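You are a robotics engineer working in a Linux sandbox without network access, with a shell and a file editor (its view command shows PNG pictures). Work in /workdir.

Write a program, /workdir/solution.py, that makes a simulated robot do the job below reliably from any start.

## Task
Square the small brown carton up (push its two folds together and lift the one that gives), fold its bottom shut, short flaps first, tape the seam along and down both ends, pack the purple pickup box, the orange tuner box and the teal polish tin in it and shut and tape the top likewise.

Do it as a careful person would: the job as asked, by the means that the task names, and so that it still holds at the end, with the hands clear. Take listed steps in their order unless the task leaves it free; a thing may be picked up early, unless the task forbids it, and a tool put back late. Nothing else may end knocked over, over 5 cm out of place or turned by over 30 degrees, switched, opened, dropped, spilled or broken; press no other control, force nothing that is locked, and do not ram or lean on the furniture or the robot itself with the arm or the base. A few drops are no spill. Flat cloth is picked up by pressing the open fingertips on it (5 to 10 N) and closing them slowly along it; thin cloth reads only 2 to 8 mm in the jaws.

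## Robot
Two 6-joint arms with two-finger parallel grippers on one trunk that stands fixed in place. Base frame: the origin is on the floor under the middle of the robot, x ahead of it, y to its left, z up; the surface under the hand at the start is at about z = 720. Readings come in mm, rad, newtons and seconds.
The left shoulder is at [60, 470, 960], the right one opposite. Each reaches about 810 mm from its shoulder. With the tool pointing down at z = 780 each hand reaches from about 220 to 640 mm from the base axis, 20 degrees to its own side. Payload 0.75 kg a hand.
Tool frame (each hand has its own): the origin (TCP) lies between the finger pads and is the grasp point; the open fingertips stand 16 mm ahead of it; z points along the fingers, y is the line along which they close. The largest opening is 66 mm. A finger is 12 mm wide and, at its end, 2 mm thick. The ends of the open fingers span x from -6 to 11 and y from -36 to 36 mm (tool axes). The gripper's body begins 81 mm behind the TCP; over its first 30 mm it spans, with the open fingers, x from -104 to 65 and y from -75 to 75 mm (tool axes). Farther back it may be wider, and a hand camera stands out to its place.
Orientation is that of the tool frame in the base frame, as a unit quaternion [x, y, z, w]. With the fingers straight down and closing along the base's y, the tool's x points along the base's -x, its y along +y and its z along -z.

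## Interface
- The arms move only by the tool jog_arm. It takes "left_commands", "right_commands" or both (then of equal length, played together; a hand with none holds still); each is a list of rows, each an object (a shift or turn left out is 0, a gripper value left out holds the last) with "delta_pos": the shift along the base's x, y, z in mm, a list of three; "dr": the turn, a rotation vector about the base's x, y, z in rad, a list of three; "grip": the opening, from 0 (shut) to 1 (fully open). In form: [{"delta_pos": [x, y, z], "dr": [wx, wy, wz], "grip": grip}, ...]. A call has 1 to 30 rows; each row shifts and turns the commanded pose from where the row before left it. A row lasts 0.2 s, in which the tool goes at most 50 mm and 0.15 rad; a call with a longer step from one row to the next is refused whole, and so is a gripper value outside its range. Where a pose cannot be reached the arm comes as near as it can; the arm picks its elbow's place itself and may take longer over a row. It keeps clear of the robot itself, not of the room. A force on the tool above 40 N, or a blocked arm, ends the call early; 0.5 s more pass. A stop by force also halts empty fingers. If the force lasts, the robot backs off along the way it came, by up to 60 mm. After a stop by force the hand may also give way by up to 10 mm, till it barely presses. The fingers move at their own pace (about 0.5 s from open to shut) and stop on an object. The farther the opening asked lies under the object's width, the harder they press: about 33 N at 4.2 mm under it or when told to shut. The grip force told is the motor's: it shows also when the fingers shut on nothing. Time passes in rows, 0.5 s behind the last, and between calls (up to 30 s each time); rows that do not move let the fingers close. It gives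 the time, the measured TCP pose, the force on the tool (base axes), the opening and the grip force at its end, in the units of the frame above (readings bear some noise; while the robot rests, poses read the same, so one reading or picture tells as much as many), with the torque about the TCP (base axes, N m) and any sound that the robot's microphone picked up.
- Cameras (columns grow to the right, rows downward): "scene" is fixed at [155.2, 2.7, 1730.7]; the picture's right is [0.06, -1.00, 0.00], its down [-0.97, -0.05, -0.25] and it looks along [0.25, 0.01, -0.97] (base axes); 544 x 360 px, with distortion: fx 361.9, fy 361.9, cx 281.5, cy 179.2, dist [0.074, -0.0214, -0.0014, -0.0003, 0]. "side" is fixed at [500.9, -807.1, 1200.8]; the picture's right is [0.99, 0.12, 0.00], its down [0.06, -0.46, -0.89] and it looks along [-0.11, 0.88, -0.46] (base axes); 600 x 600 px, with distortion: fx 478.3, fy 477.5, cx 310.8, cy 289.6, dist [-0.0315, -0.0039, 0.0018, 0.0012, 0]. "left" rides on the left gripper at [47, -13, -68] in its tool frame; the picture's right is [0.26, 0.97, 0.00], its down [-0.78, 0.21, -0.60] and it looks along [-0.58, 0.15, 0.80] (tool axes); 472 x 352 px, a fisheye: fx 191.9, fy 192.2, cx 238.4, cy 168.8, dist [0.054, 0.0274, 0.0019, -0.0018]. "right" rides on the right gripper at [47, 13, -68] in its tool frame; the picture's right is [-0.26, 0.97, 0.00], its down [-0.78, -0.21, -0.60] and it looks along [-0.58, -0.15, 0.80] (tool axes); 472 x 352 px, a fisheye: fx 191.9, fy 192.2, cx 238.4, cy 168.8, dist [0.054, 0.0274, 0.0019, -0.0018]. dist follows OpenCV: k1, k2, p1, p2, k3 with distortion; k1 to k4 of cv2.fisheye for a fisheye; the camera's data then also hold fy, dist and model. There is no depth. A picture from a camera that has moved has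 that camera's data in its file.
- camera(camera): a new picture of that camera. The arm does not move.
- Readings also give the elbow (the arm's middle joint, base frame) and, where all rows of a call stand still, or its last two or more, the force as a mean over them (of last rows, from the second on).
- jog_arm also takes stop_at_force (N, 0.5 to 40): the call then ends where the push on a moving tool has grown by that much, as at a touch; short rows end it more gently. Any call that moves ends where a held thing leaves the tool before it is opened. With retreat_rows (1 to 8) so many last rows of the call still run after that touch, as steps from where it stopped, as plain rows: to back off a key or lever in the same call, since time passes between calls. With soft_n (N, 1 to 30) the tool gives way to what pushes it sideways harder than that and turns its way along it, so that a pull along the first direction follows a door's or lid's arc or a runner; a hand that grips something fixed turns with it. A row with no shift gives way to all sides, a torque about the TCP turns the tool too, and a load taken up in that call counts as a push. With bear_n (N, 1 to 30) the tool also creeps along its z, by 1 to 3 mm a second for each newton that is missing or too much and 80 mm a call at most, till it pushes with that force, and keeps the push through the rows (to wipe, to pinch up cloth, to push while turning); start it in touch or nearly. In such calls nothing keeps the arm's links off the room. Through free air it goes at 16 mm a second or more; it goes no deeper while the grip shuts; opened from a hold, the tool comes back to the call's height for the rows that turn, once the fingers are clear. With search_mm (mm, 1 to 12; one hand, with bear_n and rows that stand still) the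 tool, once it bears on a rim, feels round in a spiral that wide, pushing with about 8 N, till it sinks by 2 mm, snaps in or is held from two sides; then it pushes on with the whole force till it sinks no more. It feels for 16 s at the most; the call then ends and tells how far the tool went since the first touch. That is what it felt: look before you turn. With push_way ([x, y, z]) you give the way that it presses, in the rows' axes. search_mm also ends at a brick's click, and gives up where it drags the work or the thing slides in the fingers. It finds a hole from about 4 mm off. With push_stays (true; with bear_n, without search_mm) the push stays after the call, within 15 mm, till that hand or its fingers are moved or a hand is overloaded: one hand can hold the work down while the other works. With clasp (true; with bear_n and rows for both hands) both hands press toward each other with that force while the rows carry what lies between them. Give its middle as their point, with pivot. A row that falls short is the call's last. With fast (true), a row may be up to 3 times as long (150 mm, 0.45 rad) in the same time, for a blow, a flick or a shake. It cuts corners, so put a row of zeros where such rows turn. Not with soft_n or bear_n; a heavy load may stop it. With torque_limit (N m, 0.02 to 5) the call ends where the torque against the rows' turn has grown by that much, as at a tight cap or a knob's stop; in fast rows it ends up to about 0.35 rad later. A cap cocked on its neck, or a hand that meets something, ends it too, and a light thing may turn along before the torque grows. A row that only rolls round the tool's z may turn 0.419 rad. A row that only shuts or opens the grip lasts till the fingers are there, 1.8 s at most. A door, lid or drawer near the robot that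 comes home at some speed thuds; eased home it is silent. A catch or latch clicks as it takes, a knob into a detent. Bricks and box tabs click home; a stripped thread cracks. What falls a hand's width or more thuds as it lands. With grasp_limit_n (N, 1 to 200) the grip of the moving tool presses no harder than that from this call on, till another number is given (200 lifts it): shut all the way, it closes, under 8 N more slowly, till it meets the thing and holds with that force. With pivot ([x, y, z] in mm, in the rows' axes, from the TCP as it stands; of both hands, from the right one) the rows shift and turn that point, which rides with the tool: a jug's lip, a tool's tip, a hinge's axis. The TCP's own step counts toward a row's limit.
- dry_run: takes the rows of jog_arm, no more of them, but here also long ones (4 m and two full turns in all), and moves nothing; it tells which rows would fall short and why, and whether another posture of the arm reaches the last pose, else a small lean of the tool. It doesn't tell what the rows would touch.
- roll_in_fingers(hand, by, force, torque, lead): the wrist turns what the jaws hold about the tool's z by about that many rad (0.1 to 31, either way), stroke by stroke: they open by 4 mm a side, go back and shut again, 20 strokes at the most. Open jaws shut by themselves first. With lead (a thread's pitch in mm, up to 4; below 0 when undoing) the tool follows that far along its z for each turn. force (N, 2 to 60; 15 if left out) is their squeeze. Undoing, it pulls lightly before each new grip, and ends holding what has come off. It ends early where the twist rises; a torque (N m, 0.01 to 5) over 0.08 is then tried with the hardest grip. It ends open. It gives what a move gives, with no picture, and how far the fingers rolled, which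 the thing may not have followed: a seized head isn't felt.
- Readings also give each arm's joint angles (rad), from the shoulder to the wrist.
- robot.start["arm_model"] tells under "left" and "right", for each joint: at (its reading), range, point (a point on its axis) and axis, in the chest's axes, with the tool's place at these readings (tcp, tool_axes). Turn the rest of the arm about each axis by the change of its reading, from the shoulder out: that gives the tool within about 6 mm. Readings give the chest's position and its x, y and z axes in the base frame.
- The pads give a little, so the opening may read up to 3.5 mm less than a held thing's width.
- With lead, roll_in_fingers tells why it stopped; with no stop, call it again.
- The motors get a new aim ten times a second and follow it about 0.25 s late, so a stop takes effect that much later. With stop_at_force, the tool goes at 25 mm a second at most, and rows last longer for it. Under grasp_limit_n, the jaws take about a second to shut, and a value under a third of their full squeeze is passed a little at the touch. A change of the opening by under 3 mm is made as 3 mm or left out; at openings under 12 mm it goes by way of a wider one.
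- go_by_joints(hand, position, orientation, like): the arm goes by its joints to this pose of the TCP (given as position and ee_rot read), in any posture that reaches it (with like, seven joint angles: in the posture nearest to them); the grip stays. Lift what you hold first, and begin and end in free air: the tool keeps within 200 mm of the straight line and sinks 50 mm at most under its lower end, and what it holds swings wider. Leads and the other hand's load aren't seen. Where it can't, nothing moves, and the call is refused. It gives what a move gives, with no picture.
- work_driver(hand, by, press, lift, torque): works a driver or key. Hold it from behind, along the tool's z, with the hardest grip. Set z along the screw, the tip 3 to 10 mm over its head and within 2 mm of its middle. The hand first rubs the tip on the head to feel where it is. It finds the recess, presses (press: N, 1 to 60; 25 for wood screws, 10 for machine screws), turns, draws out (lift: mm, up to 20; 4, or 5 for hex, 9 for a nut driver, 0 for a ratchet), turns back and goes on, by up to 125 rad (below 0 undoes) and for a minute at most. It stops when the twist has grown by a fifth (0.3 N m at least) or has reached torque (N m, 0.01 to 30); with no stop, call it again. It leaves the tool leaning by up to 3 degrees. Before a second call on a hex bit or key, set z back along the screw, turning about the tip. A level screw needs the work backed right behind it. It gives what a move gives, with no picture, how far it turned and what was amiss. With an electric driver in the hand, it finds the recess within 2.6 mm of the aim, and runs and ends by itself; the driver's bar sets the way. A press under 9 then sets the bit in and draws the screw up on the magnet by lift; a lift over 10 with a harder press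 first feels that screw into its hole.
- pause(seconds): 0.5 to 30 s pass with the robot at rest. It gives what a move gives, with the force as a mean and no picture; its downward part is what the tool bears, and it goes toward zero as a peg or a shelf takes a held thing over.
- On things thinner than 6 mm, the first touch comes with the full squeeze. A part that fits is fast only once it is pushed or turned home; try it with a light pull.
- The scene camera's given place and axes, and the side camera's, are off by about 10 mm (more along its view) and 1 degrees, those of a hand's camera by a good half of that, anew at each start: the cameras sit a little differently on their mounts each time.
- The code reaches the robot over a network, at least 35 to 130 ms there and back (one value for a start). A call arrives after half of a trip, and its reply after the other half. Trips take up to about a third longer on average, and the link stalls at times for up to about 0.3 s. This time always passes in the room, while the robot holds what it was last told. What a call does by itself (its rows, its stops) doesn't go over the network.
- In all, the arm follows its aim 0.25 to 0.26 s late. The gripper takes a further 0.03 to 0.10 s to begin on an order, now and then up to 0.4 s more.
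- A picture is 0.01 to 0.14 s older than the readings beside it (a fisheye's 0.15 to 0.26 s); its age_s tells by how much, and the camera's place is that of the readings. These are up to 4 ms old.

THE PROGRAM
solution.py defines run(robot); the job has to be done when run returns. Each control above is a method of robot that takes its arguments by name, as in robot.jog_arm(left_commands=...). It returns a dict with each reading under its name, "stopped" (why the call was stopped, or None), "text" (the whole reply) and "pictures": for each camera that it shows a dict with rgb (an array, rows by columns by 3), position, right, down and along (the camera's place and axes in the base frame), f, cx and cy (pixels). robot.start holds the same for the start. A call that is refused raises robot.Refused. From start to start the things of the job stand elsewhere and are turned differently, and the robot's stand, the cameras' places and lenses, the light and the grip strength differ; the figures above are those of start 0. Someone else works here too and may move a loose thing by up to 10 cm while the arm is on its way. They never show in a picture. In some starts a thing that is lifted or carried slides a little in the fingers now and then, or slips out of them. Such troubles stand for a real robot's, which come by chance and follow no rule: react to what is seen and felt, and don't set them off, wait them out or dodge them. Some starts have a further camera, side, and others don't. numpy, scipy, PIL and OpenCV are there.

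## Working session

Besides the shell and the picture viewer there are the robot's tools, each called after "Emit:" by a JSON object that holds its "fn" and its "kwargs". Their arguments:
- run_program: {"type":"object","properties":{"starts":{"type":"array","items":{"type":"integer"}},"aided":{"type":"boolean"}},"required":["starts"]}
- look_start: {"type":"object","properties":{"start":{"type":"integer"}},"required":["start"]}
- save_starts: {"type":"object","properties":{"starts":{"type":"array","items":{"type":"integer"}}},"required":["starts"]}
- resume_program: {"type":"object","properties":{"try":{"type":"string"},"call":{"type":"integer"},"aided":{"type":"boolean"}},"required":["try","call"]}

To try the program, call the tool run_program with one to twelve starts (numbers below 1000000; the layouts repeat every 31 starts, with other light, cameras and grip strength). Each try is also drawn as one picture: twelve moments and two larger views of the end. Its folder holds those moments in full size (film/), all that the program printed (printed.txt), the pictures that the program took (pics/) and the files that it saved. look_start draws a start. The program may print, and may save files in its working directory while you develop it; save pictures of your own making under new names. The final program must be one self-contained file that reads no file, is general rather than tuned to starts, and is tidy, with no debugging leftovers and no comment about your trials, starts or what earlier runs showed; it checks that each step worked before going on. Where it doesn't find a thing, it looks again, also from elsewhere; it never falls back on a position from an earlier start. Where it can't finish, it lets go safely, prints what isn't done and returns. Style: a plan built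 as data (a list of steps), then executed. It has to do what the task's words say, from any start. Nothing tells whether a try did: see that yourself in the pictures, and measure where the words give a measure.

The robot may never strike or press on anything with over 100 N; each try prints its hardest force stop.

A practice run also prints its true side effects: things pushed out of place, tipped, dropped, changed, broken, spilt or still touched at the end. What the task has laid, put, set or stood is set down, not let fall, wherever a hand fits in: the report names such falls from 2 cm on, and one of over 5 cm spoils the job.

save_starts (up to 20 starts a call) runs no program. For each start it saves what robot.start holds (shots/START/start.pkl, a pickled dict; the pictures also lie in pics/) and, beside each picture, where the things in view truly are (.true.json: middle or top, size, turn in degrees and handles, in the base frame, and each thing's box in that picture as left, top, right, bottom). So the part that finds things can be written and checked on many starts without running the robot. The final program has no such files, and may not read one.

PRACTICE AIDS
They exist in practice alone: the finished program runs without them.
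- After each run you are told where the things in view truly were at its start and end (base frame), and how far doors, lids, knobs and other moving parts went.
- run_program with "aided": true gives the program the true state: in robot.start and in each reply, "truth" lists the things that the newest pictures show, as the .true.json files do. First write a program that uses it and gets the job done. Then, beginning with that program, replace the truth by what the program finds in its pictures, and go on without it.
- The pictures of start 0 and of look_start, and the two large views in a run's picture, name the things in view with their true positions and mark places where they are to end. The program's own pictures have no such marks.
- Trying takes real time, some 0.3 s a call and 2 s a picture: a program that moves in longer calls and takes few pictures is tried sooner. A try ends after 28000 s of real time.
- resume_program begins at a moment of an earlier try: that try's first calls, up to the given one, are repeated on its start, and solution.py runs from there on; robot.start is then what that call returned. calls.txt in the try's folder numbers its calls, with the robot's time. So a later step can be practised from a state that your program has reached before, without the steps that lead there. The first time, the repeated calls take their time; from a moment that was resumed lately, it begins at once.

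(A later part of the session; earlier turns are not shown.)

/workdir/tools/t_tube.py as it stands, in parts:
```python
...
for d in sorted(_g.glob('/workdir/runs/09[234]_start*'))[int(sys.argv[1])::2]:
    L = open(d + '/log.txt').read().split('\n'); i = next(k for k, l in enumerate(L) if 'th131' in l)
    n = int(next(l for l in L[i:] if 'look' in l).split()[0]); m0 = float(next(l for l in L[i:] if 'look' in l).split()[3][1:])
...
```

Emit:
{"fn": "run_program", "kwargs": {"starts": [3012,3013,3014,3016,3017,3018,3019,3023,3024,3026,3028,3030], "aided": true}}

```text
start 3012: the program ran to its end; ended at 1700 s after 908 calls; force stops 0; side effects: none; picture: runs/097_start3012/film.png
truly, at the start (base frame, mm): small brown carton middle [304.0, -135.0, 722.0], turned -76.0 degrees; purple pickup box middle [299.0, 251.0, 749.0], turned 19.0 degrees; small brown carton inside top [261.0, -145.0, 793.0], turned -76.0 degrees; orange tuner box middle [326.0, 160.0, 751.0], turned 12.0 degrees; teal polish tin middle [353.0, 69.0, 754.0], turned 16.0 degrees; small brown carton back top flap middle [421.0, -250.0, 731.0], turned to 0.0 degrees (shut 90.0, open 0.0); small brown carton back wall middle [337.0, -271.0, 731.0], turned to 178.0 degrees (shut 90.0, open 0.0); small brown carton right top flap middle [425.0, -285.0, 724.0], turned to -0.0 degrees (shut 90.0, open 0.0); small brown carton right wall middle [345.0, -305.0, 724.0], turned to 2.0 degrees (shut 90.0, open 0.0); small brown carton front top flap middle [388.0, -114.0, 722.0], turned to 0.0 degrees (shut 90.0, open 0.0); small brown carton left top flap middle [376.0, -81.0, 728.0], turned to 0.0 degrees (shut 90.0, open 0.0); small brown carton left wall middle [296.0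, -101.0, 728.0], turned to 2.0 degrees (shut 90.0, open 0.0); small brown carton back bottom flap middle [253.0, -291.0, 731.0], turned to 0.0 degrees (shut 90.0, open 0.0); small brown carton right bottom flap middle [265.0, -324.0, 724.0], turned to -0.0 degrees (shut 90.0, open 0.0); order board middle [326.0, 160.0, 724.0], turned 16.0 degrees; small brown carton front bottom flap middle [220.0, -155.0, 722.0], turned to 0.0 degrees (shut 90.0, open 0.0)
truly, at the end (base frame, mm): small brown carton middle [336.0, -197.0, 772.0], turned 127.0 degrees; red tape gun middle [391.0, -463.0, 749.0], turned -19.0 degrees
truly, parts that move: small brown carton back top flap turns from 90 (shut) to 0 (open) degrees: 0 at the start, -1.4 to 90.3 on the way, 90.3 at the end; small brown carton back wall turns from 90 (shut) to 0 (open) degrees: 178 at the start, 45 to 178 on the way, 92.7 at the end; small brown carton right top flap turns from 90 (shut) to 0 (open) degrees: -0 at the start, -1.4 to 114 on the way, 90 at the end; small brown carton right wall turns from 90 (shut) to 0 (open) degrees: 2 at the start, 2 to 135 on the way, 87.3 at the end; small brown carton front top flap turns from 90 (shut) to 0 (open) degrees: 0 at the start, -1.7 to 90.3 on the way, 90.3 at the end; small brown carton left top flap turns from 90 (shut) to 0 (open) degrees: 0 at the start, 0 to 118.7 on the way, 90 at the end; small brown carton left wall turns from 90 (shut) to 0 (open) degrees: 2 at the start, 2 to 135 on the way, 87.3 at the end; small brown carton back bottom flap turns from 90 (shut) to 0 (open) degrees: 0 at the start, -0.7 to 90.3 on the way, 90 at the end

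start 3013: the program ran to its end; ended at 2003 s after 1116 calls; force stops 0; side effects: none; picture: runs/097_start3013/film.png
truly, at the start (base frame, mm): small brown carton middle [307.0, -4.0, 722.0], turned -53.0 degrees; purple pickup box middle [401.0, 432.0, 749.0], turned 6.0 degrees; small brown carton inside top [271.0, -31.0, 793.0], turned -53.0 degrees; orange tuner box middle [406.0, 337.0, 751.0], turned -1.0 degrees; teal polish tin middle [411.0, 242.0, 754.0], turned 3.0 degrees; order board middle [406.0, 337.0, 724.0], turned 3.0 degrees; small brown carton left wall middle [285.0, 24.0, 728.0], turned to 2.0 degrees (shut 90.0, open 0.0); small brown carton left top flap middle [351.0, 74.0, 728.0], turned to 0.0 degrees (shut 90.0, open 0.0); small brown carton front top flap middle [375.0, 48.0, 722.0], turned to 0.0 degrees (shut 90.0, open 0.0); small brown carton back wall middle [391.0, -115.0, 731.0], turned to 178.0 degrees (shut 90.0, open 0.0); small brown carton back top flap middle [460.0, -63.0, 731.0], turned to 0.0 degrees (shut 90.0, open 0.0); small brown carton left bottom flap middle [220.0, -26.0, 728.0], turned to 0.0 degrees (shut 90.0, open 0.0); small brown carton front bottom flap middle [238.0, -56.0, 722.0], turned to 0.0 degrees (shut 90.0, open 0.0); small brown carton back bottom flap middle [322.0, -168.0, 731.0], turned to 0.0 degrees (shut 90.0, open 0.0); small brown carton right wall middle [412.0, -144.0, 724.0], turned to 2.0 degrees (shut 90.0, open 0.0); small brown carton right top flap middle [478.0, -94.0, 724.0], turned to -0.0 degrees (shut 90.0, open 0.0)
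truly, at the end (base frame, mm): small brown carton middle [326.0, -197.0, 772.0], turned 128.0 degrees; small brown carton inside top [383.0, -153.0, 728.0], turned 128.0 degrees; red tape gun middle [397.0, -391.0, 749.0], turned -14.0 degrees; order board middle [406.0, 337.0, 724.0], turned 3.0 degrees
truly, parts that move: small brown carton left wall turns from 90 (shut) to 0 (open) degrees: 2 at the start, 2 to 135 on the way, 88.4 at the end; small brown carton left top flap turns from 90 (shut) to 0 (open) degrees: 0 at the start, 0 to 123.6 on the way, 90 at the end; small brown carton front top flap turns from 90 (shut) to 0 (open) degrees: 0 at the start, -3.7 to 90.3 on the way, 90.3 at the end; small brown carton back wall turns from 90 (shut) to 0 (open) degrees: 178 at the start, 45 to 178 on the way, 91.6 at the end; small brown carton back top flap turns from 90 (shut) to 0 (open) degrees: 0 at the start, -0.6 to 90.3 on the way, 90.3 at the end; small brown carton left bottom flap turns from 90 (shut) to 0 (open) degrees: 0 at the start, -3.4 to 123.9 on the way, 89.7 at the end; small brown carton front bottom flap turns from 90 (shut) to 0 (open) degrees: 0 at the start, 0 to 90.4 on the way, 90 at the end; small brown carton back bottom flap turns from 90 (shut) to 0 (open) degrees: 0 at the start, -1.5 to 90.3 on the way, 90 at the end

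start 3014: the program ran to its end; ended at 1741 s after 934 calls; force stops 0; side effects: none; picture: runs/097_start3014/film.png
truly, at the start (base frame, mm): small brown carton middle [420.0, -43.0, 722.0], turned -68.0 degrees; purple pickup box middle [468.0, 285.0, 749.0], turned 61.0 degrees; small brown carton inside top [378.0, -60.0, 793.0], turned -68.0 degrees; orange tuner box middle [549.0, 235.0, 751.0], turned 54.0 degrees; teal polish tin middle [629.0, 185.0, 754.0], turned 58.0 degrees; small brown carton left bottom flap middle [330.0, -41.0, 728.0], turned to 0.0 degrees (shut 90.0, open 0.0); small brown carton front bottom flap middle [340.0, -75.0, 722.0], turned to 0.0 degrees (shut 90.0, open 0.0); small brown carton left wall middle [406.0, -10.0, 728.0], turned to 2.0 degrees (shut 90.0, open 0.0); small brown carton back bottom flap middle [392.0, -205.0, 731.0], turned to 0.0 degrees (shut 90.0, open 0.0); small brown carton left top flap middle [483.0, 21.0, 728.0], turned to 0.0 degrees (shut 90.0, open 0.0); small brown carton back wall middle [472.0, -173.0, 731.0], turned to 178.0 degrees (shut 90.0, open 0.0); small brown carton right bottom flap middle [409.0, -236.0, 724.0], turned to -0.0 degrees (shut 90.0, open 0.0); small brown carton front top flap middle [500.0, -10.0, 722.0], turned to 0.0 degrees (shut 90.0, open 0.0); small brown carton right wall middle [485.0, -205.0, 724.0], turned to 2.0 degrees (shut 90.0, open 0.0); small brown carton back top flap middle [552.0, -140.0, 731.0], turned to 0.0 degrees (shut 90.0, open 0.0); small brown carton right top flap middle [562.0, -174.0, 724.0], turned to -0.0 degrees (shut 90.0, open 0.0)
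truly, at the end (base frame, mm): small brown carton middle [333.0, -195.0, 772.0], turned 127.0 degrees; red tape gun middle [399.0, -404.0, 749.0], turned -12.0 degrees
truly, parts that move: small brown carton left bottom flap turns from 90 (shut) to 0 (open) degrees: 0 at the start, -5 to 124.6 on the way, 89.7 at the end; small brown carton front bottom flap turns from 90 (shut) to 0 (open) degrees: 0 at the start, -0.6 to 90.4 on the way, 90 at the end; small brown carton left wall turns from 90 (shut) to 0 (open) degrees: 2 at the start, 2 to 135 on the way, 87.3 at the end; small brown carton back bottom flap turns from 90 (shut) to 0 (open) degrees: 0 at the start, -1.6 to 90.3 on the way, 90 at the end; small brown carton left top flap turns from 90 (shut) to 0 (open) degrees: 0 at the start, 0 to 118.7 on the way, 90 at the end; small brown carton back wall turns from 90 (shut) to 0 (open) degrees: 178 at the start, 45 to 178 on the way, 92.7 at the end; small brown carton right bottom flap turns from 90 (shut) to 0 (open) degrees: -0 at the start, -4.9 to 117.7 on the way, 89.7 at the end; small brown carton front top flap turns from 90 (shut) to 0 (open) degrees: 0 at the start, -2.6 to 90.3 on the way, 90.2 at the end

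start 3016: the program ran to its end; ended at 1712 s after 915 calls; force stops 0; side effects: none; picture: runs/097_start3016/film.png
truly, at the start (base frame, mm): small brown carton middle [366.0, -120.0, 722.0], turned -85.0 degrees; purple pickup box middle [492.0, 91.0, 749.0], turned -171.0 degrees; small brown carton inside top [321.0, -124.0, 793.0], turned -85.0 degrees; orange tuner box middle [482.0, 185.0, 751.0], turned -178.0 degrees; teal polish tin middle [473.0, 280.0, 754.0], turned -174.0 degrees; small brown carton back wall middle [377.0, -260.0, 731.0], turned to 178.0 degrees (shut 90.0, open 0.0); small brown carton left wall middle [363.0, -85.0, 728.0], turned to 2.0 degrees (shut 90.0, open 0.0); small brown carton back top flap middle [463.0, -253.0, 731.0], turned to 0.0 degrees (shut 90.0, open 0.0); small brown carton back bottom flap middle [291.0, -267.0, 731.0], turned to 0.0 degrees (shut 90.0, open 0.0); small brown carton front top flap middle [452.0, -113.0, 722.0], turned to 0.0 degrees (shut 90.0, open 0.0); small brown carton left top flap middle [445.0, -78.0, 728.0], turned to 0.0 degrees (shut 90.0, open 0.0); small brown carton front bottom flap middle [280.0, -127.0, 722.0], turned to 0.0 degrees (shut 90.0, open 0.0); small brown carton left bottom flap middle [281.0, -92.0, 728.0], turned to 0.0 degrees (shut 90.0, open 0.0); order board middle [482.0, 185.0, 724.0], turned -174.0 degrees; carton leaflet middle [693.0, -260.0, 853.0], turned -103.0 degrees; red tape gun middle [359.0, -492.0, 749.0], turned -5.0 degrees
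truly, at the end (base frame, mm): small brown carton middle [336.0, -194.0, 772.0], turned 128.0 degrees; red tape gun middle [363.0, -471.0, 749.0], turned 16.0 degrees
truly, parts that move: small brown carton back wall turns from 90 (shut) to 0 (open) degrees: 178 at the start, 45 to 178 on the way, 92.7 at the end; small brown carton left wall turns from 90 (shut) to 0 (open) degrees: 2 at the start, 2 to 135 on the way, 87.3 at the end; small brown carton back top flap turns from 90 (shut) to 0 (open) degrees: 0 at the start, -2.9 to 90.4 on the way, 90.3 at the end; small brown carton back bottom flap turns from 90 (shut) to 0 (open) degrees: 0 at the start, -0.8 to 90.3 on the way, 90 at the end; small brown carton front top flap turns from 90 (shut) to 0 (open) degrees: 0 at the start, -1.7 to 90.3 on the way, 90.3 at the end; small brown carton left top flap turns from 90 (shut) to 0 (open) degrees: 0 at the start, -0.8 to 118.6 on the way, 90 at the end; small brown carton front bottom flap turns from 90 (shut) to 0 (open) degrees: 0 at the start, 0 to 90.3 on the way, 90 at the end; small brown carton left bottom flap turns from 90 (shut) to 0 (open) degrees: 0 at the start, -4.7 to 124 on the way, 89.7 at the end

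start 3017: the program ran to its end; ended at 1675 s after 949 calls; force stops 0; side effects: none; picture: runs/097_start3017/film.png
truly, at the start (base frame, mm): small brown carton middle [395.0, -124.0, 722.0], turned -119.0 degrees; purple pickup box middle [549.0, 118.0, 749.0], turned -113.0 degrees; small brown carton inside top [356.0, -102.0, 793.0], turned -119.0 degrees; orange tuner box middle [464.0, 160.0, 751.0], turned -120.0 degrees; teal polish tin middle [379.0, 202.0, 754.0], turned -116.0 degrees; order board middle [464.0, 160.0, 724.0], turned -116.0 degrees; small brown carton back bottom flap middle [252.0, -204.0, 731.0], turned to 0.0 degrees (shut 90.0, open 0.0); small brown carton left bottom flap middle [340.0, -53.0, 728.0], turned to 0.0 degrees (shut 90.0, open 0.0); small brown carton back wall middle [328.0, -246.0, 731.0], turned to 178.0 degrees (shut 90.0, open 0.0); small brown carton front bottom flap middle [320.0, -82.0, 722.0], turned to 0.0 degrees (shut 90.0, open 0.0); small brown carton left wall middle [412.0, -93.0, 728.0], turned to 2.0 degrees (shut 90.0, open 0.0); small brown carton right bottom flap middle [238.0, -237.0, 724.0], turned to -0.0 degrees (shut 90.0, open 0.0); small brown carton right wall middle [310.0, -277.0, 724.0], turned to 2.0 degrees (shut 90.0, open 0.0); small brown carton back top flap middle [403.0, -288.0, 731.0], turned to 0.0 degrees (shut 90.0, open 0.0); small brown carton front top flap middle [471.0, -166.0, 722.0], turned to 0.0 degrees (shut 90.0, open 0.0); small brown carton left top flap middle [484.0, -133.0, 728.0], turned to 0.0 degrees (shut 90.0, open 0.0)
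truly, at the end (base frame, mm): small brown carton middle [342.0, -196.0, 772.0], turned 128.0 degrees; red tape gun middle [447.0, -451.0, 749.0], turned -26.0 degrees
truly, parts that move: small brown carton back bottom flap turns from 90 (shut) to 0 (open) degrees: 0 at the start, -0.9 to 90.3 on the way, 90 at the end; small brown carton left bottom flap turns from 90 (shut) to 0 (open) degrees: 0 at the start, -3.9 to 124.2 on the way, 89.7 at the end; small brown carton back wall turns from 90 (shut) to 0 (open) degrees: 178 at the start, 45 to 178 on the way, 92.7 at the end; small brown carton front bottom flap turns from 90 (shut) to 0 (open) degrees: 0 at the start, 0 to 90.4 on the way, 90 at the end; small brown carton left wall turns from 90 (shut) to 0 (open) degrees: 2 at the start, 2 to 135 on the way, 87.3 at the end; small brown carton right bottom flap turns from 90 (shut) to 0 (open) degrees: -0 at the start, -5.1 to 121 on the way, 89.7 at the end; small brown carton right wall turns from 90 (shut) to 0 (open) degrees: 2 at the start, 2 to 135 on the way, 87.3 at the end; small brown carton back top flap turns from 90 (shut) to 0 (open) degrees: 0 at the start, -1.5 to 90.3 on the way, 90.3 at the end

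start 3018: the program ran to its end; ended at 1776 s after 960 calls; force stops 1, the hardest at 40 N; side effects: none; picture: runs/097_start3018/film.png
truly, at the start (base frame, mm): small brown carton middle [376.0, -41.0, 722.0], turned -98.0 degrees; purple pickup box middle [335.0, 240.0, 749.0], turned 86.0 degrees; small brown carton inside top [332.0, -35.0, 793.0], turned -98.0 degrees; orange tuner box middle [430.0, 228.0, 751.0], turned 79.0 degrees; teal polish tin middle [524.0, 216.0, 754.0], turned 83.0 degrees; small brown carton back wall middle [357.0, -180.0, 731.0], turned to 178.0 degrees (shut 90.0, open 0.0); small brown carton back bottom flap middle [271.0, -168.0, 731.0], turned to 0.0 degrees (shut 90.0, open 0.0); small brown carton left wall middle [381.0, -6.0, 728.0], turned to 2.0 degrees (shut 90.0, open 0.0); small brown carton front bottom flap middle [290.0, -30.0, 722.0], turned to 0.0 degrees (shut 90.0, open 0.0); small brown carton left bottom flap middle [299.0, 5.0, 728.0], turned to 0.0 degrees (shut 90.0, open 0.0); order board middle [430.0, 228.0, 724.0], turned 83.0 degrees; small brown carton right wall middle [352.0, -215.0, 724.0], turned to 2.0 degrees (shut 90.0, open 0.0); small brown carton right bottom flap middle [271.0, -204.0, 724.0], turned to -0.0 degrees (shut 90.0, open 0.0); small brown carton back top flap middle [443.0, -192.0, 731.0], turned to 0.0 degrees (shut 90.0, open 0.0); small brown carton front top flap middle [461.0, -53.0, 722.0], turned to 0.0 degrees (shut 90.0, open 0.0); small brown carton left top flap middle [462.0, -18.0, 728.0], turned to 0.0 degrees (shut 90.0, open 0.0)
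truly, at the end (base frame, mm): small brown carton middle [332.0, -197.0, 772.0], turned 129.0 degrees; red tape gun middle [395.0, -444.0, 749.0], turned 22.0 degrees
truly, parts that move: small brown carton back wall turns from 90 (shut) to 0 (open) degrees: 178 at the start, 45 to 178 on the way, 92.7 at the end; small brown carton back bottom flap turns from 90 (shut) to 0 (open) degrees: 0 at the start, -0.8 to 90.3 on the way, 90 at the end; small brown carton left wall turns from 90 (shut) to 0 (open) degrees: 2 at the start, 2 to 135 on the way, 87.3 at the end; small brown carton front bottom flap turns from 90 (shut) to 0 (open) degrees: 0 at the start, 0 to 90.4 on the way, 90 at the end; small brown carton left bottom flap turns from 90 (shut) to 0 (open) degrees: 0 at the start, -4.7 to 124.4 on the way, 89.7 at the end; small brown carton right wall turns from 90 (shut) to 0 (open) degrees: 2 at the start, 2 to 135 on the way, 87.3 at the end; small brown carton right bottom flap turns from 90 (shut) to 0 (open) degrees: -0 at the start, -5 to 122.8 on the way, 89.7 at the end; small brown carton back top flap turns from 90 (shut) to 0 (open) degrees: 0 at the start, -1.4 to 90.4 on the way, 90.3 at the end

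start 3019: the program ran to its end; ended at 1592 s after 868 calls; force stops 0; side effects: none; picture: runs/097_start3019/film.png
truly, at the start (base frame, mm): small brown carton middle [362.0, -113.0, 722.0], turned -62.0 degrees; purple pickup box middle [330.0, 100.0, 749.0], turned -169.0 degrees; small brown carton inside top [322.0, -134.0, 793.0], turned -62.0 degrees; orange tuner box middle [316.0, 194.0, 751.0], turned -176.0 degrees; teal polish tin middle [302.0, 288.0, 754.0], turned -172.0 degrees; order board middle [316.0, 194.0, 724.0], turned -172.0 degrees; small brown carton left top flap middle [418.0, -44.0, 728.0], turned to 0.0 degrees (shut 90.0, open 0.0); small brown carton left bottom flap middle [272.0, -121.0, 728.0], turned to 0.0 degrees (shut 90.0, open 0.0); small brown carton front bottom flap middle [285.0, -154.0, 722.0], turned to 0.0 degrees (shut 90.0, open 0.0); small brown carton left wall middle [345.0, -82.0, 728.0], turned to 2.0 degrees (shut 90.0, open 0.0); small brown carton back bottom flap middle [351.0, -277.0, 731.0], turned to 0.0 degrees (shut 90.0, open 0.0); small brown carton back wall middle [427.0, -237.0, 731.0], turned to 178.0 degrees (shut 90.0, open 0.0); small brown carton front top flap middle [438.0, -73.0, 722.0], turned to 0.0 degrees (shut 90.0, open 0.0); small brown carton right bottom flap middle [371.0, -306.0, 724.0], turned to -0.0 degrees (shut 90.0, open 0.0); small brown carton right wall middle [444.0, -268.0, 724.0], turned to 2.0 degrees (shut 90.0, open 0.0); small brown carton back top flap middle [503.0, -197.0, 731.0], turned to 0.0 degrees (shut 90.0, open 0.0)
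truly, at the end (base frame, mm): small brown carton middle [338.0, -192.0, 772.0], turned 128.0 degrees; red tape gun middle [363.0, -467.0, 749.0], turned -27.0 degrees
truly, parts that move: small brown carton left top flap turns from 90 (shut) to 0 (open) degrees: 0 at the start, -0.2 to 124.4 on the way, 90 at the end; small brown carton left bottom flap turns from 90 (shut) to 0 (open) degrees: 0 at the start, -3.5 to 124.6 on the way, 89.7 at the end; small brown carton front bottom flap turns from 90 (shut) to 0 (open) degrees: 0 at the start, 0 to 90.4 on the way, 90 at the end; small brown carton left wall turns from 90 (shut) to 0 (open) degrees: 2 at the start, 2 to 135 on the way, 88.6 at the end; small brown carton back bottom flap turns from 90 (shut) to 0 (open) degrees: 0 at the start, -0.3 to 90.3 on the way, 90 at the end; small brown carton back wall turns from 90 (shut) to 0 (open) degrees: 178 at the start, 45 to 178 on the way, 91.4 at the end; small brown carton front top flap turns from 90 (shut) to 0 (open) degrees: 0 at the start, -0.9 to 90.3 on the way, 90.2 at the end; small brown carton right bottom flap turns from 90 (shut) to 0 (open) degrees: -0 at the start, -5 to 122.1 on the way, 89.7 at the end

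start 3023: the program ran to its end; ended at 1721 s after 943 calls; force stops 0; side effects: none; picture: runs/097_start3023/film.png
truly, at the start (base frame, mm): purple pickup box middle [445.0, 209.0, 749.0], turned 95.0 degrees; small brown carton inside top [417.0, -9.0, 793.0], turned -107.0 degrees; orange tuner box middle [540.0, 212.0, 751.0], turned 88.0 degrees; teal polish tin middle [635.0, 216.0, 754.0], turned 92.0 degrees; small brown carton back bottom flap middle [336.0, -130.0, 731.0], turned to 0.0 degrees (shut 90.0, open 0.0); small brown carton right bottom flap middle [330.0, -165.0, 724.0], turned to -0.0 degrees (shut 90.0, open 0.0); small brown carton back wall middle [419.0, -156.0, 731.0], turned to 178.0 degrees (shut 90.0, open 0.0); small brown carton right wall middle [408.0, -189.0, 724.0], turned to 2.0 degrees (shut 90.0, open 0.0); small brown carton front bottom flap middle [377.0, 3.0, 722.0], turned to 0.0 degrees (shut 90.0, open 0.0); small brown carton left bottom flap middle [391.0, 36.0, 728.0], turned to 0.0 degrees (shut 90.0, open 0.0); small brown carton back top flap middle [501.0, -181.0, 731.0], turned to 0.0 degrees (shut 90.0, open 0.0); order board middle [540.0, 212.0, 724.0], turned 92.0 degrees; small brown carton left wall middle [470.0, 12.0, 728.0], turned to 2.0 degrees (shut 90.0, open 0.0); small brown carton front top flap middle [542.0, -47.0, 722.0], turned to 0.0 degrees (shut 90.0, open 0.0); small brown carton left top flap middle [549.0, -13.0, 728.0], turned to 0.0 degrees (shut 90.0, open 0.0); red tape gun middle [394.0, -403.0, 749.0], turned 11.0 degrees
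truly, at the end (base frame, mm): small brown carton middle [344.0, -194.0, 772.0], turned 129.0 degrees; small brown carton inside top [399.0, -149.0, 728.0], turned 129.0 degrees; red tape gun middle [397.0, -378.0, 749.0], turned 29.0 degrees
truly, parts that move: small brown carton back bottom flap turns from 90 (shut) to 0 (open) degrees: 0 at the start, -1.4 to 90.3 on the way, 90 at the end; small brown carton right bottom flap turns from 90 (shut) to 0 (open) degrees: -0 at the start, -4.9 to 115.4 on the way, 89.7 at the end; small brown carton back wall turns from 90 (shut) to 0 (open) degrees: 178 at the start, 45 to 178 on the way, 92.7 at the end; small brown carton right wall turns from 90 (shut) to 0 (open) degrees: 2 at the start, 2 to 135 on the way, 87.3 at the end; small brown carton front bottom flap turns from 90 (shut) to 0 (open) degrees: 0 at the start, 0 to 90.3 on the way, 90 at the end; small brown carton left bottom flap turns from 90 (shut) to 0 (open) degrees: 0 at the start, -4.6 to 124.4 on the way, 89.7 at the end; small brown carton back top flap turns from 90 (shut) to 0 (open) degrees: 0 at the start, -0.8 to 90.3 on the way, 90.3 at the end; small brown carton left wall turns from 90 (shut) to 0 (open) degrees: 2 at the start, 2 to 135 on the way, 87.3 at the end

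start 3024: the program ran to its end; ended at 1757 s after 945 calls; force stops 0; side effects: none; picture: runs/097_start3024/film.png
truly, at the start (base frame, mm): purple pickup box middle [298.0, 126.0, 749.0], turned 118.0 degrees; small brown carton inside top [432.0, -177.0, 793.0], turned 129.0 degrees; orange tuner box middle [385.0, 166.0, 751.0], turned 111.0 degrees; teal polish tin middle [471.0, 205.0, 754.0], turned 115.0 degrees; small brown carton left wall middle [419.0, -232.0, 728.0], turned to 2.0 degrees (shut 90.0, open 0.0); small brown carton left top flap middle [356.0, -284.0, 728.0], turned to 0.0 degrees (shut 90.0, open 0.0); small brown carton front top flap middle [330.0, -260.0, 722.0], turned to 0.0 degrees (shut 90.0, open 0.0); small brown carton back wall middle [308.0, -97.0, 731.0], turned to 178.0 degrees (shut 90.0, open 0.0); small brown carton left bottom flap middle [483.0, -180.0, 728.0], turned to 0.0 degrees (shut 90.0, open 0.0); small brown carton back top flap middle [242.0, -152.0, 731.0], turned to 0.0 degrees (shut 90.0, open 0.0); small brown carton front bottom flap middle [464.0, -150.0, 722.0], turned to 0.0 degrees (shut 90.0, open 0.0); small brown carton back bottom flap middle [375.0, -42.0, 731.0], turned to 0.0 degrees (shut 90.0, open 0.0); small brown carton right wall middle [286.0, -69.0, 724.0], turned to 2.0 degrees (shut 90.0, open 0.0); small brown carton right top flap middle [222.0, -122.0, 724.0], turned to -0.0 degrees (shut 90.0, open 0.0); small brown carton right bottom flap middle [350.0, -17.0, 724.0], turned to -0.0 degrees (shut 90.0, open 0.0); order board middle [385.0, 166.0, 724.0], turned 115.0 degrees
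truly, at the end (base frame, mm): small brown carton middle [325.0, -195.0, 772.0], turned 127.0 degrees; small brown carton inside top [382.0, -151.0, 728.0], turned 127.0 degrees; red tape gun middle [383.0, -539.0, 749.0], turned 21.0 degrees
truly, parts that move: small brown carton left wall turns from 90 (shut) to 0 (open) degrees: 2 at the start, 2 to 135 on the way, 87.3 at the end; small brown carton left top flap turns from 90 (shut) to 0 (open) degrees: 0 at the start, 0 to 124 on the way, 90 at the end; small brown carton front top flap turns from 90 (shut) to 0 (open) degrees: 0 at the start, -2.8 to 90.3 on the way, 90.2 at the end; small brown carton back wall turns from 90 (shut) to 0 (open) degrees: 178 at the start, 45 to 178 on the way, 92.7 at the end; small brown carton left bottom flap turns from 90 (shut) to 0 (open) degrees: 0 at the start, -2.4 to 124.6 on the way, 89.7 at the end; small brown carton back top flap turns from 90 (shut) to 0 (open) degrees: 0 at the start, -1.1 to 90.3 on the way, 90.3 at the end; small brown carton front bottom flap turns from 90 (shut) to 0 (open) degrees: 0 at the start, 0 to 90.3 on the way, 90 at the end; small brown carton back bottom flap turns from 90 (shut) to 0 (open) degrees: 0 at the start, 0 to 90.3 on the way, 90 at the end

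start 3026: the program ran to its end; ended at 1752 s after 943 calls; force stops 0; side effects: none; picture: runs/097_start3026/film.png
truly, at the start (base frame, mm): small brown carton middle [410.0, -25.0, 722.0], turned -90.0 degrees; purple pickup box middle [392.0, 341.0, 749.0], turned 32.0 degrees; small brown carton inside top [365.0, -25.0, 793.0], turned -90.0 degrees; orange tuner box middle [437.0, 258.0, 751.0], turned 25.0 degrees; teal polish tin middle [483.0, 174.0, 754.0], turned 29.0 degrees; small brown carton back wall middle [410.0, -165.0, 731.0], turned to 178.0 degrees (shut 90.0, open 0.0); small brown carton back bottom flap middle [324.0, -165.0, 731.0], turned to 0.0 degrees (shut 90.0, open 0.0); order board middle [437.0, 258.0, 724.0], turned 29.0 degrees; small brown carton back top flap middle [496.0, -165.0, 731.0], turned to 0.0 degrees (shut 90.0, open 0.0); small brown carton left wall middle [410.0, 10.0, 728.0], turned to 2.0 degrees (shut 90.0, open 0.0); small brown carton front bottom flap middle [324.0, -25.0, 722.0], turned to 0.0 degrees (shut 90.0, open 0.0); small brown carton front top flap middle [496.0, -25.0, 722.0], turned to 0.0 degrees (shut 90.0, open 0.0); small brown carton left bottom flap middle [328.0, 10.0, 728.0], turned to 0.0 degrees (shut 90.0, open 0.0); small brown carton left top flap middle [492.0, 10.0, 728.0], turned to 0.0 degrees (shut 90.0, open 0.0); red tape gun middle [400.0, -400.0, 749.0], turned 0.0 degrees; carton leaflet middle [740.0, -80.0, 853.0], turned -90.0 degrees
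truly, at the end (base frame, mm): small brown carton middle [333.0, -192.0, 772.0], turned 128.0 degrees; red tape gun middle [416.0, -402.0, 749.0], turned -8.0 degrees
truly, parts that move: small brown carton back wall turns from 90 (shut) to 0 (open) degrees: 178 at the start, 45 to 178 on the way, 92.7 at the end; small brown carton back bottom flap turns from 90 (shut) to 0 (open) degrees: 0 at the start, -0.8 to 90.3 on the way, 90 at the end; small brown carton back top flap turns from 90 (shut) to 0 (open) degrees: 0 at the start, -0.7 to 90.3 on the way, 90.3 at the end; small brown carton left wall turns from 90 (shut) to 0 (open) degrees: 2 at the start, 2 to 135 on the way, 87.3 at the end; small brown carton front bottom flap turns from 90 (shut) to 0 (open) degrees: 0 at the start, 0 to 90.3 on the way, 90 at the end; small brown carton front top flap turns from 90 (shut) to 0 (open) degrees: 0 at the start, -1.7 to 90.3 on the way, 90.3 at the end; small brown carton left bottom flap turns from 90 (shut) to 0 (open) degrees: 0 at the start, -3.8 to 124.2 on the way, 89.7 at the end; small brown carton left top flap turns from 90 (shut) to 0 (open) degrees: 0 at the start, -0.5 to 124.7 on the way, 90 at the end

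start 3028: the program ran to its end; ended at 1695 s after 912 calls; force stops 0; side effects: none; picture: runs/097_start3028/film.png
truly, at the start (base frame, mm): small brown carton middle [484.0, -162.0, 722.0], turned -87.0 degrees; purple pickup box middle [401.0, 253.0, 749.0], turned 5.0 degrees; small brown carton inside top [440.0, -164.0, 793.0], turned -87.0 degrees; orange tuner box middle [404.0, 158.0, 751.0], turned -2.0 degrees; teal polish tin middle [406.0, 63.0, 754.0], turned 2.0 degrees; small brown carton left bottom flap middle [400.0, -131.0, 728.0], turned to 0.0 degrees (shut 90.0, open 0.0); small brown carton front bottom flap middle [398.0, -166.0, 722.0], turned to 0.0 degrees (shut 90.0, open 0.0); small brown carton back bottom flap middle [405.0, -306.0, 731.0], turned to 0.0 degrees (shut 90.0, open 0.0); small brown carton left wall middle [482.0, -126.0, 728.0], turned to 2.0 degrees (shut 90.0, open 0.0); small brown carton back wall middle [491.0, -301.0, 731.0], turned to 178.0 degrees (shut 90.0, open 0.0); small brown carton right bottom flap middle [411.0, -341.0, 724.0], turned to -0.0 degrees (shut 90.0, open 0.0); small brown carton right wall middle [493.0, -337.0, 724.0], turned to 2.0 degrees (shut 90.0, open 0.0); small brown carton left top flap middle [565.0, -122.0, 728.0], turned to 0.0 degrees (shut 90.0, open 0.0); small brown carton front top flap middle [570.0, -157.0, 722.0], turned to 0.0 degrees (shut 90.0, open 0.0); small brown carton back top flap middle [578.0, -297.0, 731.0], turned to 0.0 degrees (shut 90.0, open 0.0); order board middle [404.0, 158.0, 724.0], turned 2.0 degrees
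truly, at the end (base frame, mm): small brown carton middle [336.0, -196.0, 772.0], turned 128.0 degrees; red tape gun middle [506.0, -525.0, 749.0], turned -36.0 degrees
truly, parts that move: small brown carton left bottom flap turns from 90 (shut) to 0 (open) degrees: 0 at the start, -4.4 to 124.4 on the way, 89.7 at the end; small brown carton front bottom flap turns from 90 (shut) to 0 (open) degrees: 0 at the start, 0 to 90.3 on the way, 90 at the end; small brown carton back bottom flap turns from 90 (shut) to 0 (open) degrees: 0 at the start, -0.6 to 90.3 on the way, 90 at the end; small brown carton left wall turns from 90 (shut) to 0 (open) degrees: 2 at the start, 2 to 135 on the way, 87.2 at the end; small brown carton back wall turns from 90 (shut) to 0 (open) degrees: 178 at the start, 45 to 178 on the way, 92.8 at the end; small brown carton right bottom flap turns from 90 (shut) to 0 (open) degrees: -0 at the start, -5 to 121.9 on the way, 89.7 at the end; small brown carton right wall turns from 90 (shut) to 0 (open) degrees: 2 at the start, 2 to 135 on the way, 87.2 at the end; small brown carton left top flap turns from 90 (shut) to 0 (open) degrees: 0 at the start, 0 to 124.8 on the way, 90 at the end

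start 3030: the program ran to its end; ended at 2142 s after 1153 calls; force stops 0; side effects: care flannel was pushed out of place; picture: runs/097_start3030/film.png
truly, at the start (base frame, mm): small brown carton middle [413.0, -207.0, 722.0], turned -103.0 degrees; purple pickup box middle [481.0, 12.0, 749.0], turned -161.0 degrees; small brown carton inside top [370.0, -198.0, 793.0], turned -103.0 degrees; orange tuner box middle [454.0, 103.0, 751.0], turned -168.0 degrees; teal polish tin middle [427.0, 194.0, 754.0], turned -164.0 degrees; small brown carton back wall middle [382.0, -344.0, 731.0], turned to 178.0 degrees (shut 90.0, open 0.0); small brown carton back bottom flap middle [298.0, -325.0, 731.0], turned to 0.0 degrees (shut 90.0, open 0.0); small brown carton back top flap middle [467.0, -363.0, 731.0], turned to 0.0 degrees (shut 90.0, open 0.0); small brown carton right bottom flap middle [294.0, -360.0, 724.0], turned to -0.0 degrees (shut 90.0, open 0.0); small brown carton front bottom flap middle [329.0, -188.0, 722.0], turned to 0.0 degrees (shut 90.0, open 0.0); small brown carton left wall middle [421.0, -173.0, 728.0], turned to 2.0 degrees (shut 90.0, open 0.0); small brown carton left bottom flap middle [340.0, -155.0, 728.0], turned to 0.0 degrees (shut 90.0, open 0.0); small brown carton front top flap middle [497.0, -226.0, 722.0], turned to 0.0 degrees (shut 90.0, open 0.0); small brown carton left top flap middle [501.0, -191.0, 728.0], turned to 0.0 degrees (shut 90.0, open 0.0); order board middle [454.0, 103.0, 724.0], turned -164.0 degrees; red tape gun middle [371.0, -564.0, 749.0], turned 21.0 degrees
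truly, at the end (base frame, mm): small brown carton middle [334.0, -217.0, 772.0], turned 128.0 degrees; red tape gun middle [370.0, -563.0, 750.0], turned 23.0 degrees
truly, parts that move: small brown carton back wall turns from 90 (shut) to 0 (open) degrees: 178 at the start, 45 to 178 on the way, 92.5 at the end; small brown carton back bottom flap turns from 90 (shut) to 0 (open) degrees: 0 at the start, -0.1 to 90.3 on the way, 90 at the end; small brown carton back top flap turns from 90 (shut) to 0 (open) degrees: 0 at the start, -0.6 to 90.4 on the way, 90.3 at the end; small brown carton right bottom flap turns from 90 (shut) to 0 (open) degrees: -0 at the start, -5 to 123.8 on the way, 89.7 at the end; small brown carton front bottom flap turns from 90 (shut) to 0 (open) degrees: 0 at the start, -0.1 to 90.3 on the way, 90 at the end; small brown carton left wall turns from 90 (shut) to 0 (open) degrees: 2 at the start, 2 to 135 on the way, 87.5 at the end; small brown carton left bottom flap turns from 90 (shut) to 0 (open) degrees: 0 at the start, -4.8 to 124.2 on the way, 89.7 at the end; small brown carton front top flap turns from 90 (shut) to 0 (open) degrees: 0 at the start, -2.5 to 90.3 on the way, 90.2 at the end
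```

```bash
cd /workdir && grep -H -B1 "TROUBLE\|FAILED" runs/097_start*/log.txt | grep -v '^--' | sed 's#runs/097_start##; s#/log.txt##' | cut -c1-200; grep -H "== end" runs/097_start*/log.txt | sed 's#runs/097_start##; s#/log.txt##' | cut -c1-100
```

```text
3013-538 pack the purple box: stopped in row 9 (right hand): the held thing left the tool; the commanded pose is now the measured one
3013:538 TROUBLE [('pack', 2590), ('move', 369), ('send', 364)] 
3013-687 pack the tin: stopped in row 6 (right hand): the held thing left the tool; the commanded pose is now the measured one
3013:687 TROUBLE [('pack', 2590), ('move', 369), ('send', 364)] [(578, 'purple pickup box')]
3013-977 tape the top: the tape does not hold the seam and both ends
3013:977 TROUBLE [('tape', 2346)] [(578, 'purple pickup box'), (737, 'purple pickup box'), (737, 'orange tuner box'), (737, 'teal polish tin'), (853, 'purple pickup box'), (853, 'orange tuner box')]
3016-623 pack the tin: stopped in row 12 (right hand): the held thing left the tool; the commanded pose is now the measured one
3016:623 TROUBLE [('pack', 2590), ('move', 369), ('send', 364)] [(510, 'purple pickup box'), (575, 'orange tuner box')]
3017-504 pack the purple box: the purple box has moved
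3017:504 TROUBLE [('pack', 2588), ('pick', 2480), ('check_closely', 1432)] [(502, 'purple pickup box')]
3018-103 square the carton up: stopped in row 7 (right hand): the force on the tool passed its limit at 40 N (the readings are from after the stop); the commanded pose is now the measured one
3018:103 TROUBLE [('square_up', 1661), ('move', 369), ('send', 364)] 
3026-531 pack the purple box: stopped in row 5 (right hand): the held thing left the tool; the commanded pose is now the measured one
3026:531 TROUBLE [('pack', 2590), ('move', 369), ('send', 364)] 
3030-107 square the carton up: a pose was out of reach
3030:107 TROUBLE [('square_up', 1647), ('lay_out', 1637), ('drag', 1589), ('settle', 390)] [(106, 'purple pickup box'), (106, 'orange tuner box'), (106, 'teal polish tin'), (106, 'order board')]
3030-520 tape the bottom: stopped in row 30 (right hand): the held thing left the tool; the commanded pose is now the measured one
3030:520 TROUBLE [('tape', 2342), ('put_gun_back', 2133), ('move', 369), ('send', 364)] [(106, 'purple pickup box'), (106, 'orange tuner box'), (106, 'teal polish tin'), (106, 'order board')]
3030-568 tape the bottom: stopped in row 22 (right hand): the held thing left the tool; the commanded pose is now the measured one
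3030:568 TROUBLE [('recover_gun', 2709), ('lay_over', 2690), ('move', 369), ('send', 364)] [(106, 'purple pickup box'), (106, 'orange tuner box'), (106, 'teal polish tin'), (106, 'order board'), (535,
3012:908 == end t1699 cpu165 [(548, 'purple pickup box'), (657, 'purple pickup box'), (657, 'orange 
3013:1116 == end t2002 cpu214 [(578, 'purple pickup box'), (737, 'purple pickup box'), (737, 'orange
3014:934 == end t1740 cpu157 [(540, 'purple pickup box'), (546, 'purple pickup box'), (608, 'orange 
3016:915 == end t1711 cpu159 [(510, 'purple pickup box'), (575, 'orange tuner box'), (672, 'purple p
3017:949 == end t1674 cpu159 [(502, 'purple pickup box'), (576, 'purple pickup box'), (706, 'purple 
3018:960 == end t1775 cpu169 [(568, 'purple pickup box'), (701, 'purple pickup box'), (701, 'orange 
3019:868 == end t1591 cpu149 [(497, 'purple pickup box'), (627, 'purple pickup box'), (627, 'orange 
3023:943 == end t1720 cpu172 [(558, 'purple pickup box'), (692, 'purple pickup box'), (692, 'orange 
3024:945 == end t1757 cpu189 [(581, 'purple pickup box'), (711, 'purple pickup box'), (711, 'orange 
3026:943 == end t1752 cpu171 [(573, 'purple pickup box'), (703, 'purple pickup box'), (703, 'orange 
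3028:912 == end t1695 cpu161 [(525, 'purple pickup box'), (658, 'purple pickup box'), (658, 'orange 
3030:1153 == end t2142 cpu236 [(106, 'purple pickup box'), (106, 'orange tuner box'), (106, 'teal po
```

View /workdir/runs/097_start3030/film.png

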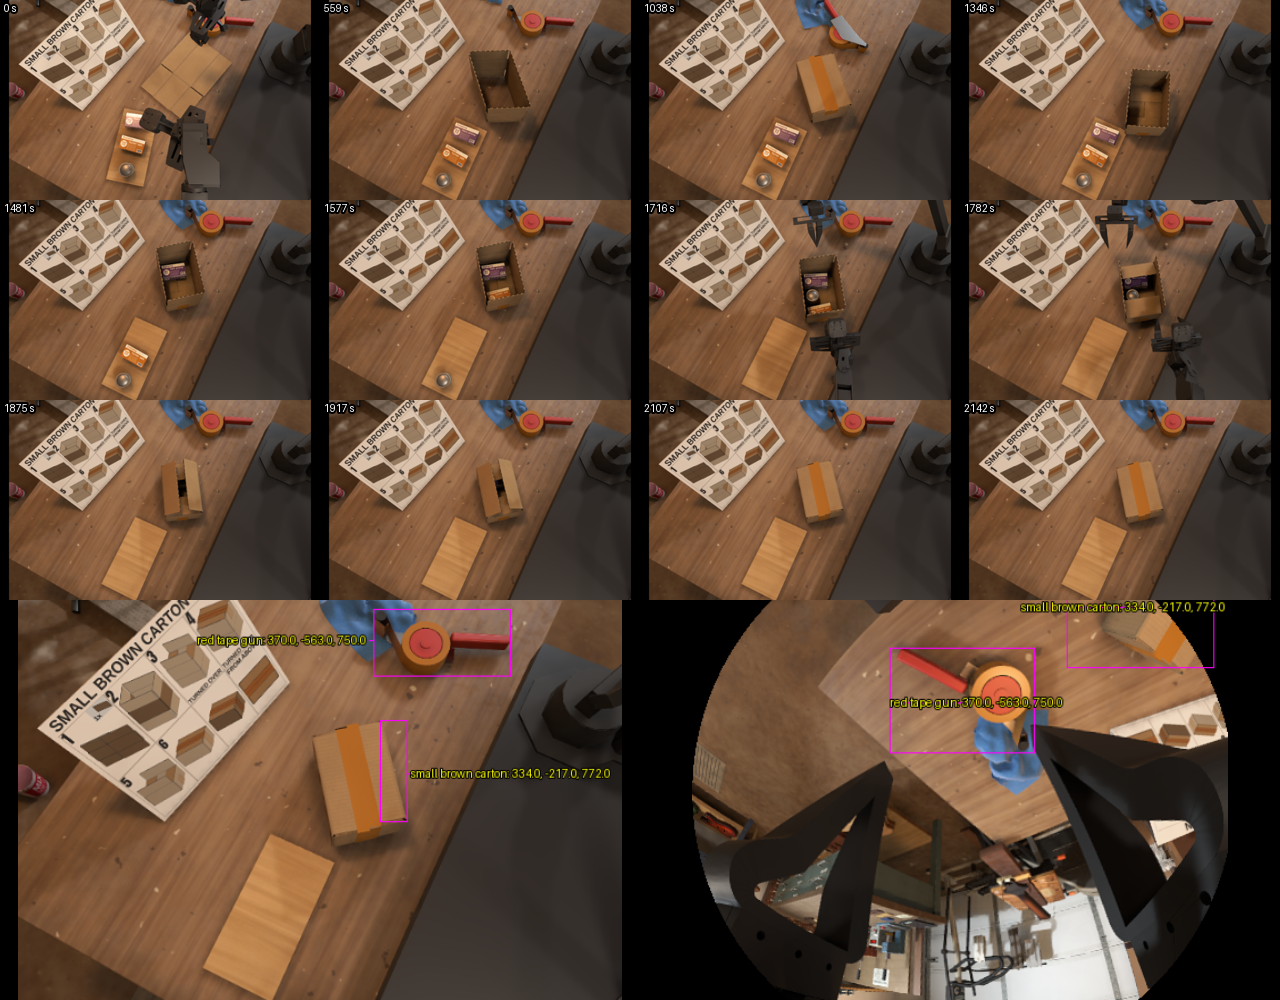

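```bash
cd /workdir && awk '$1<=135' runs/097_start3030/log.txt | cut -c1-190; echo ...; awk '$1>=512 && $1<=690' runs/097_start3030/log.txt | cut -c1-200
```

```text
0 == 0 look round and calibrate t0
56  gauge [-0.3 4.5 0] c[0 0 0] b[1 1 0] p[1 -1 0] o[2 0 0] t[2 0 0] g[-3 2 0]
56 == 1 square the carton up t116
56  best [418.8 -257.5 -70] 0.5 now 14.3
59  look carton m0.66 n252 err [0 0 0] th0 C[397 -271 726] d-103 th2
66 slid to [415 -255 726] -102 r e[4 -3 0] f[-1 -4 15] C[416 -259 726] d-103 th2
71  look carton m0.70 n287 err [0 0 0] th0 C[412 -260 727] d-103 th2
76  look carton m0.72 n115 err [0 0 0] th0 C[412 -261 726] d-103 th2
86 slid to [420 -260 726] -70 l e[-2 -1 -2] f[-1 0 1] r e[2 1 0] f[6 -1 8] C[423 -259 727] d-73 tip2 th2
93  look carton m0.64 n263 err [0 0 0] th0 C[420 -257 726] d-76 th2
98  look carton m0.65 n102 err [0 0 0] th0 C[420 -257 726] d-76 th2
107  ! left hand out of reach, approached as far as the arm can: row 1 (row 1: the arm would meet the robot's body; short by 13.0 mm and 0.0 rad)
107 square the carton up: a pose was out of reach
107 TROUBLE [('square_up', 1647), ('lay_out', 1637), ('drag', 1589), ('settle', 390)] [(106, 'purple pickup box'), (106, 'orange tuner box'), (106, 'teal polish tin'), (106, 'order board')]
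112  l e[0 0 0] f[8 -4 14] r e[0 0 0] f[-1 0 0] C[324 -215 726] d-78 th2
114  ! left hand out of reach, approached as far as the arm can: row 1 (row 1: the arm would meet the robot's body; short by 6.0 mm and 0.017 rad)
115  ! left hand out of reach, approached as far as the arm can: row 3 (row 3: the arm would meet the robot's body; short by 13.0 mm and 0.0 rad)
115 letting go: a pose was out of reach
123  look carton m0.45 n294 err [0 0 -1] th0 C[316 -213 726] d-78 th2
123  best [418.8 -257.5 -70] 0.5 now 10.0
127  look carton m0.67 n120 err [0 0 0] th0 C[314 -213 726] d-79 th2
...
512  ! heard: snap
512 (120 -61 34 -7 0 12) R[124 -2 -60] L36 t3 y2 in [12 1 4] [10 -7 -13] e[0 2 3] f[11 3 -3] o26 C[379 -169] d-47 
513 (123 -60 26 -6 0 10) R[128 -3 -53] L28 t3 y2 in [13 1 4] [10 -7 -12] e[0 3 9] f[11 4 0] o26 C[379 -169] d-47 
514 (160 np.float64(-28) np.float64(38)) R[165 20 -39] L37 t-5 y-4 in [16 1 7] [1 7 -4] e[0 -1 -2] f[-5 -2 -6] o22 C[379 -169] d-47 
515 (160 60 20) R[168 19 49] L19 t-6 y0 in [16 0 6] [2 6 -3] e[1 -2 -5] f[1 0 -5] o22 C[379 -169] d-47 
519 left off C[378 -170 841] d-47 th88
520  ! stopped in row 30 (right hand): the held thing left the tool; the commanded pose is now the measured one heard: thud
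520 tape the bottom: stopped in row 30 (right hand): the held thing left the tool; the commanded pose is now the measured one
520 TROUBLE [('tape', 2342), ('put_gun_back', 2133), ('move', 369), ('send', 364)] [(106, 'purple pickup box'), (106, 'orange tuner box'), (106, 'teal polish tin'), (106, 'order board')]
525  l e[0 0 0] f[-1 0 0] r e[0 0 0] f[-2 0 -1] o0 C[378 -170 841] d-47 th88 B[90 90 90 0]
531  look carton m0.54 n290 err [0 2 0] th0 [0 0 90 90] C[378 -170 841] d-47 th88 B[90 90 0 0]
543  fallen -4291:[551 -596 146 0 -10] -4265:[548 -595 145 0 -10] -631:[611 -608 -35 0 -10]
543 found [551 -596 146 0 -10] T [548 -600 749 146 180] H [615 -667 749] 
543  easiest 0.1 [607 -656 747] [0.2 -0.1 -1] 536.8
547 hauling p[611 -652 749] e[3 4 2] f[-6 1 6] o19 T [551 -596 752 148 176] H [620 -660 757] 
548 hauled p[502 -552 748] e[1 -2 1] f[4 0 0] o19 T [445 -493 752 145 176] H [512 -561 758] 
563  fallen -2989:[447 -490 145 0 -10] -2971:[449 -491 144 0 -10] -2930:[449 -489 146 0 -10]
563 found [447 -490 145 0 -10] T [446 -495 749 145 180] H [513 -562 749] 
563  easiest 0.0 [529 -569 747] [0 0 -1] 487.6
567 butt p[532 -569 747] e[3 0 0] f[-4 0 2] o22 T [446 -494 750 147 179] H [515 -560 752] 
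568  ! stopped in row 22 (right hand): the held thing left the tool; the commanded pose is now the measured one 
568 tape the bottom: stopped in row 22 (right hand): the held thing left the tool; the commanded pose is now the measured one
568 TROUBLE [('recover_gun', 2709), ('lay_over', 2690), ('move', 369), ('send', 364)] [(106, 'purple pickup box'), (106, 'orange tuner box'), (106, 'teal polish tin'), (106, 'order board'), (535, 'blu
573  l e[0 0 0] f[0 0 0] r e[0 0 0] f[0 -1 0] o1 C[378 -170 841] d-47 th88
579  look carton m0.54 n290 err [0 2 0] th1 [0 0 90 90] C[378 -170 841] d-47 th88 B[90 90 0 0]
591  fallen -8299:[442 -477 -109 0 10] -8292:[444 -475 -109 0 10] -5555:[435 -463 -109 10 0]
591 found [442 -477 -109 0 10] T [441 -480 749 -109 0] H [456 -386 749] 
591  easiest 0.3 [461 -365 755] [0 0 -1] 487.6
595 butt p[462 -363 756] e[2 2 1] f[-1 -1 2] o22 T [441 -480 749 -109 0] H [455 -386 749] 
597 hanging p[576 -488 1006] e[6 2 -10] f[-4 1 -5] o22 T [609 -473 875 3 78] H [590 -491 966] 
599 laid p[295 -487 761] e[4 3 6] f[-2 1 1] o22 T [411 -471 753 1 1] H [318 -489 753] 
614  fallen -8061:[413 -465 3 0 10] -8012:[411 -464 3 0 10] -3977:[390 -470 12 10 0]
614 found [413 -465 3 0 10] T [413 -472 750 2 3] H [320 -492 751] 
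619  look gun m0.71 n173 err [-2 2 0]
620  stripe scene [74 81 78 72 72 73 69 72 68 72 70 72]
627  look carton m0.56 n435 err [0 1 0] th1 [0 0 0 0] C[378 -170 841] d-47 th88
629  stripe left [96 94 96 96 93 94 95 94 91 93 90 93]
629  stripe right [84 84 83 83 83 82 83 83 82 83 85 85]
629 == 6 leave the gun where it was t1180
633  look gun m0.62 n101 err [-3 1 -1]
643 slid R[-379 -153 -147] L83 t57 y-2 in [8 2 7] [0 -40 0] e[-1 0 1] f[-1 0 -7] o21 C[378 -170] d-47 [90 0]
650  look gun m0.67 n221 err [-4 1 1]
650 == 7 turn the carton over t1215
656  look carton m0.62 n109 err [0 1 0] th0 [0 0 0 0] C[378 -170 841] d-47 th88
659 near l e[0 -2 -5] f[-2 3 1] o40 r e[2 0 2] f[-2 -1 1] o40 C[378 -170 841] d-47 th88
660 shoved l e[-6 -6 -2] f[-4 4 2] o40 r e[5 -2 3] f[2 -3 0] o40 C[343 -127 844] d-64 th88
668  look carton m0.53 n289 err [1 1 0] th0 [90 0 90 90] C[341 -128 841] d-63 th88 B[0 90 0 0]
674  look carton m0.67 n101 err [0 1 0] th0 [0 0 0 0] C[341 -128 841] d-63 th88
678 near l e[1 0 -3] f[-3 2 1] o40 r e[-2 -3 -3] f[-1 -1 1] o40 C[341 -128 841] d-63 th88
679 shoved l e[-6 -6 -1] f[-4 4 2] o40 r e[-2 -2 0] f[3 -2 -4] o40 C[339 -127 843] d-66 th88
687  look carton m0.53 n264 err [1 1 0] th0 [90 0 90 90] C[336 -128 841] d-66 th88 B[0 90 0 0]
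```

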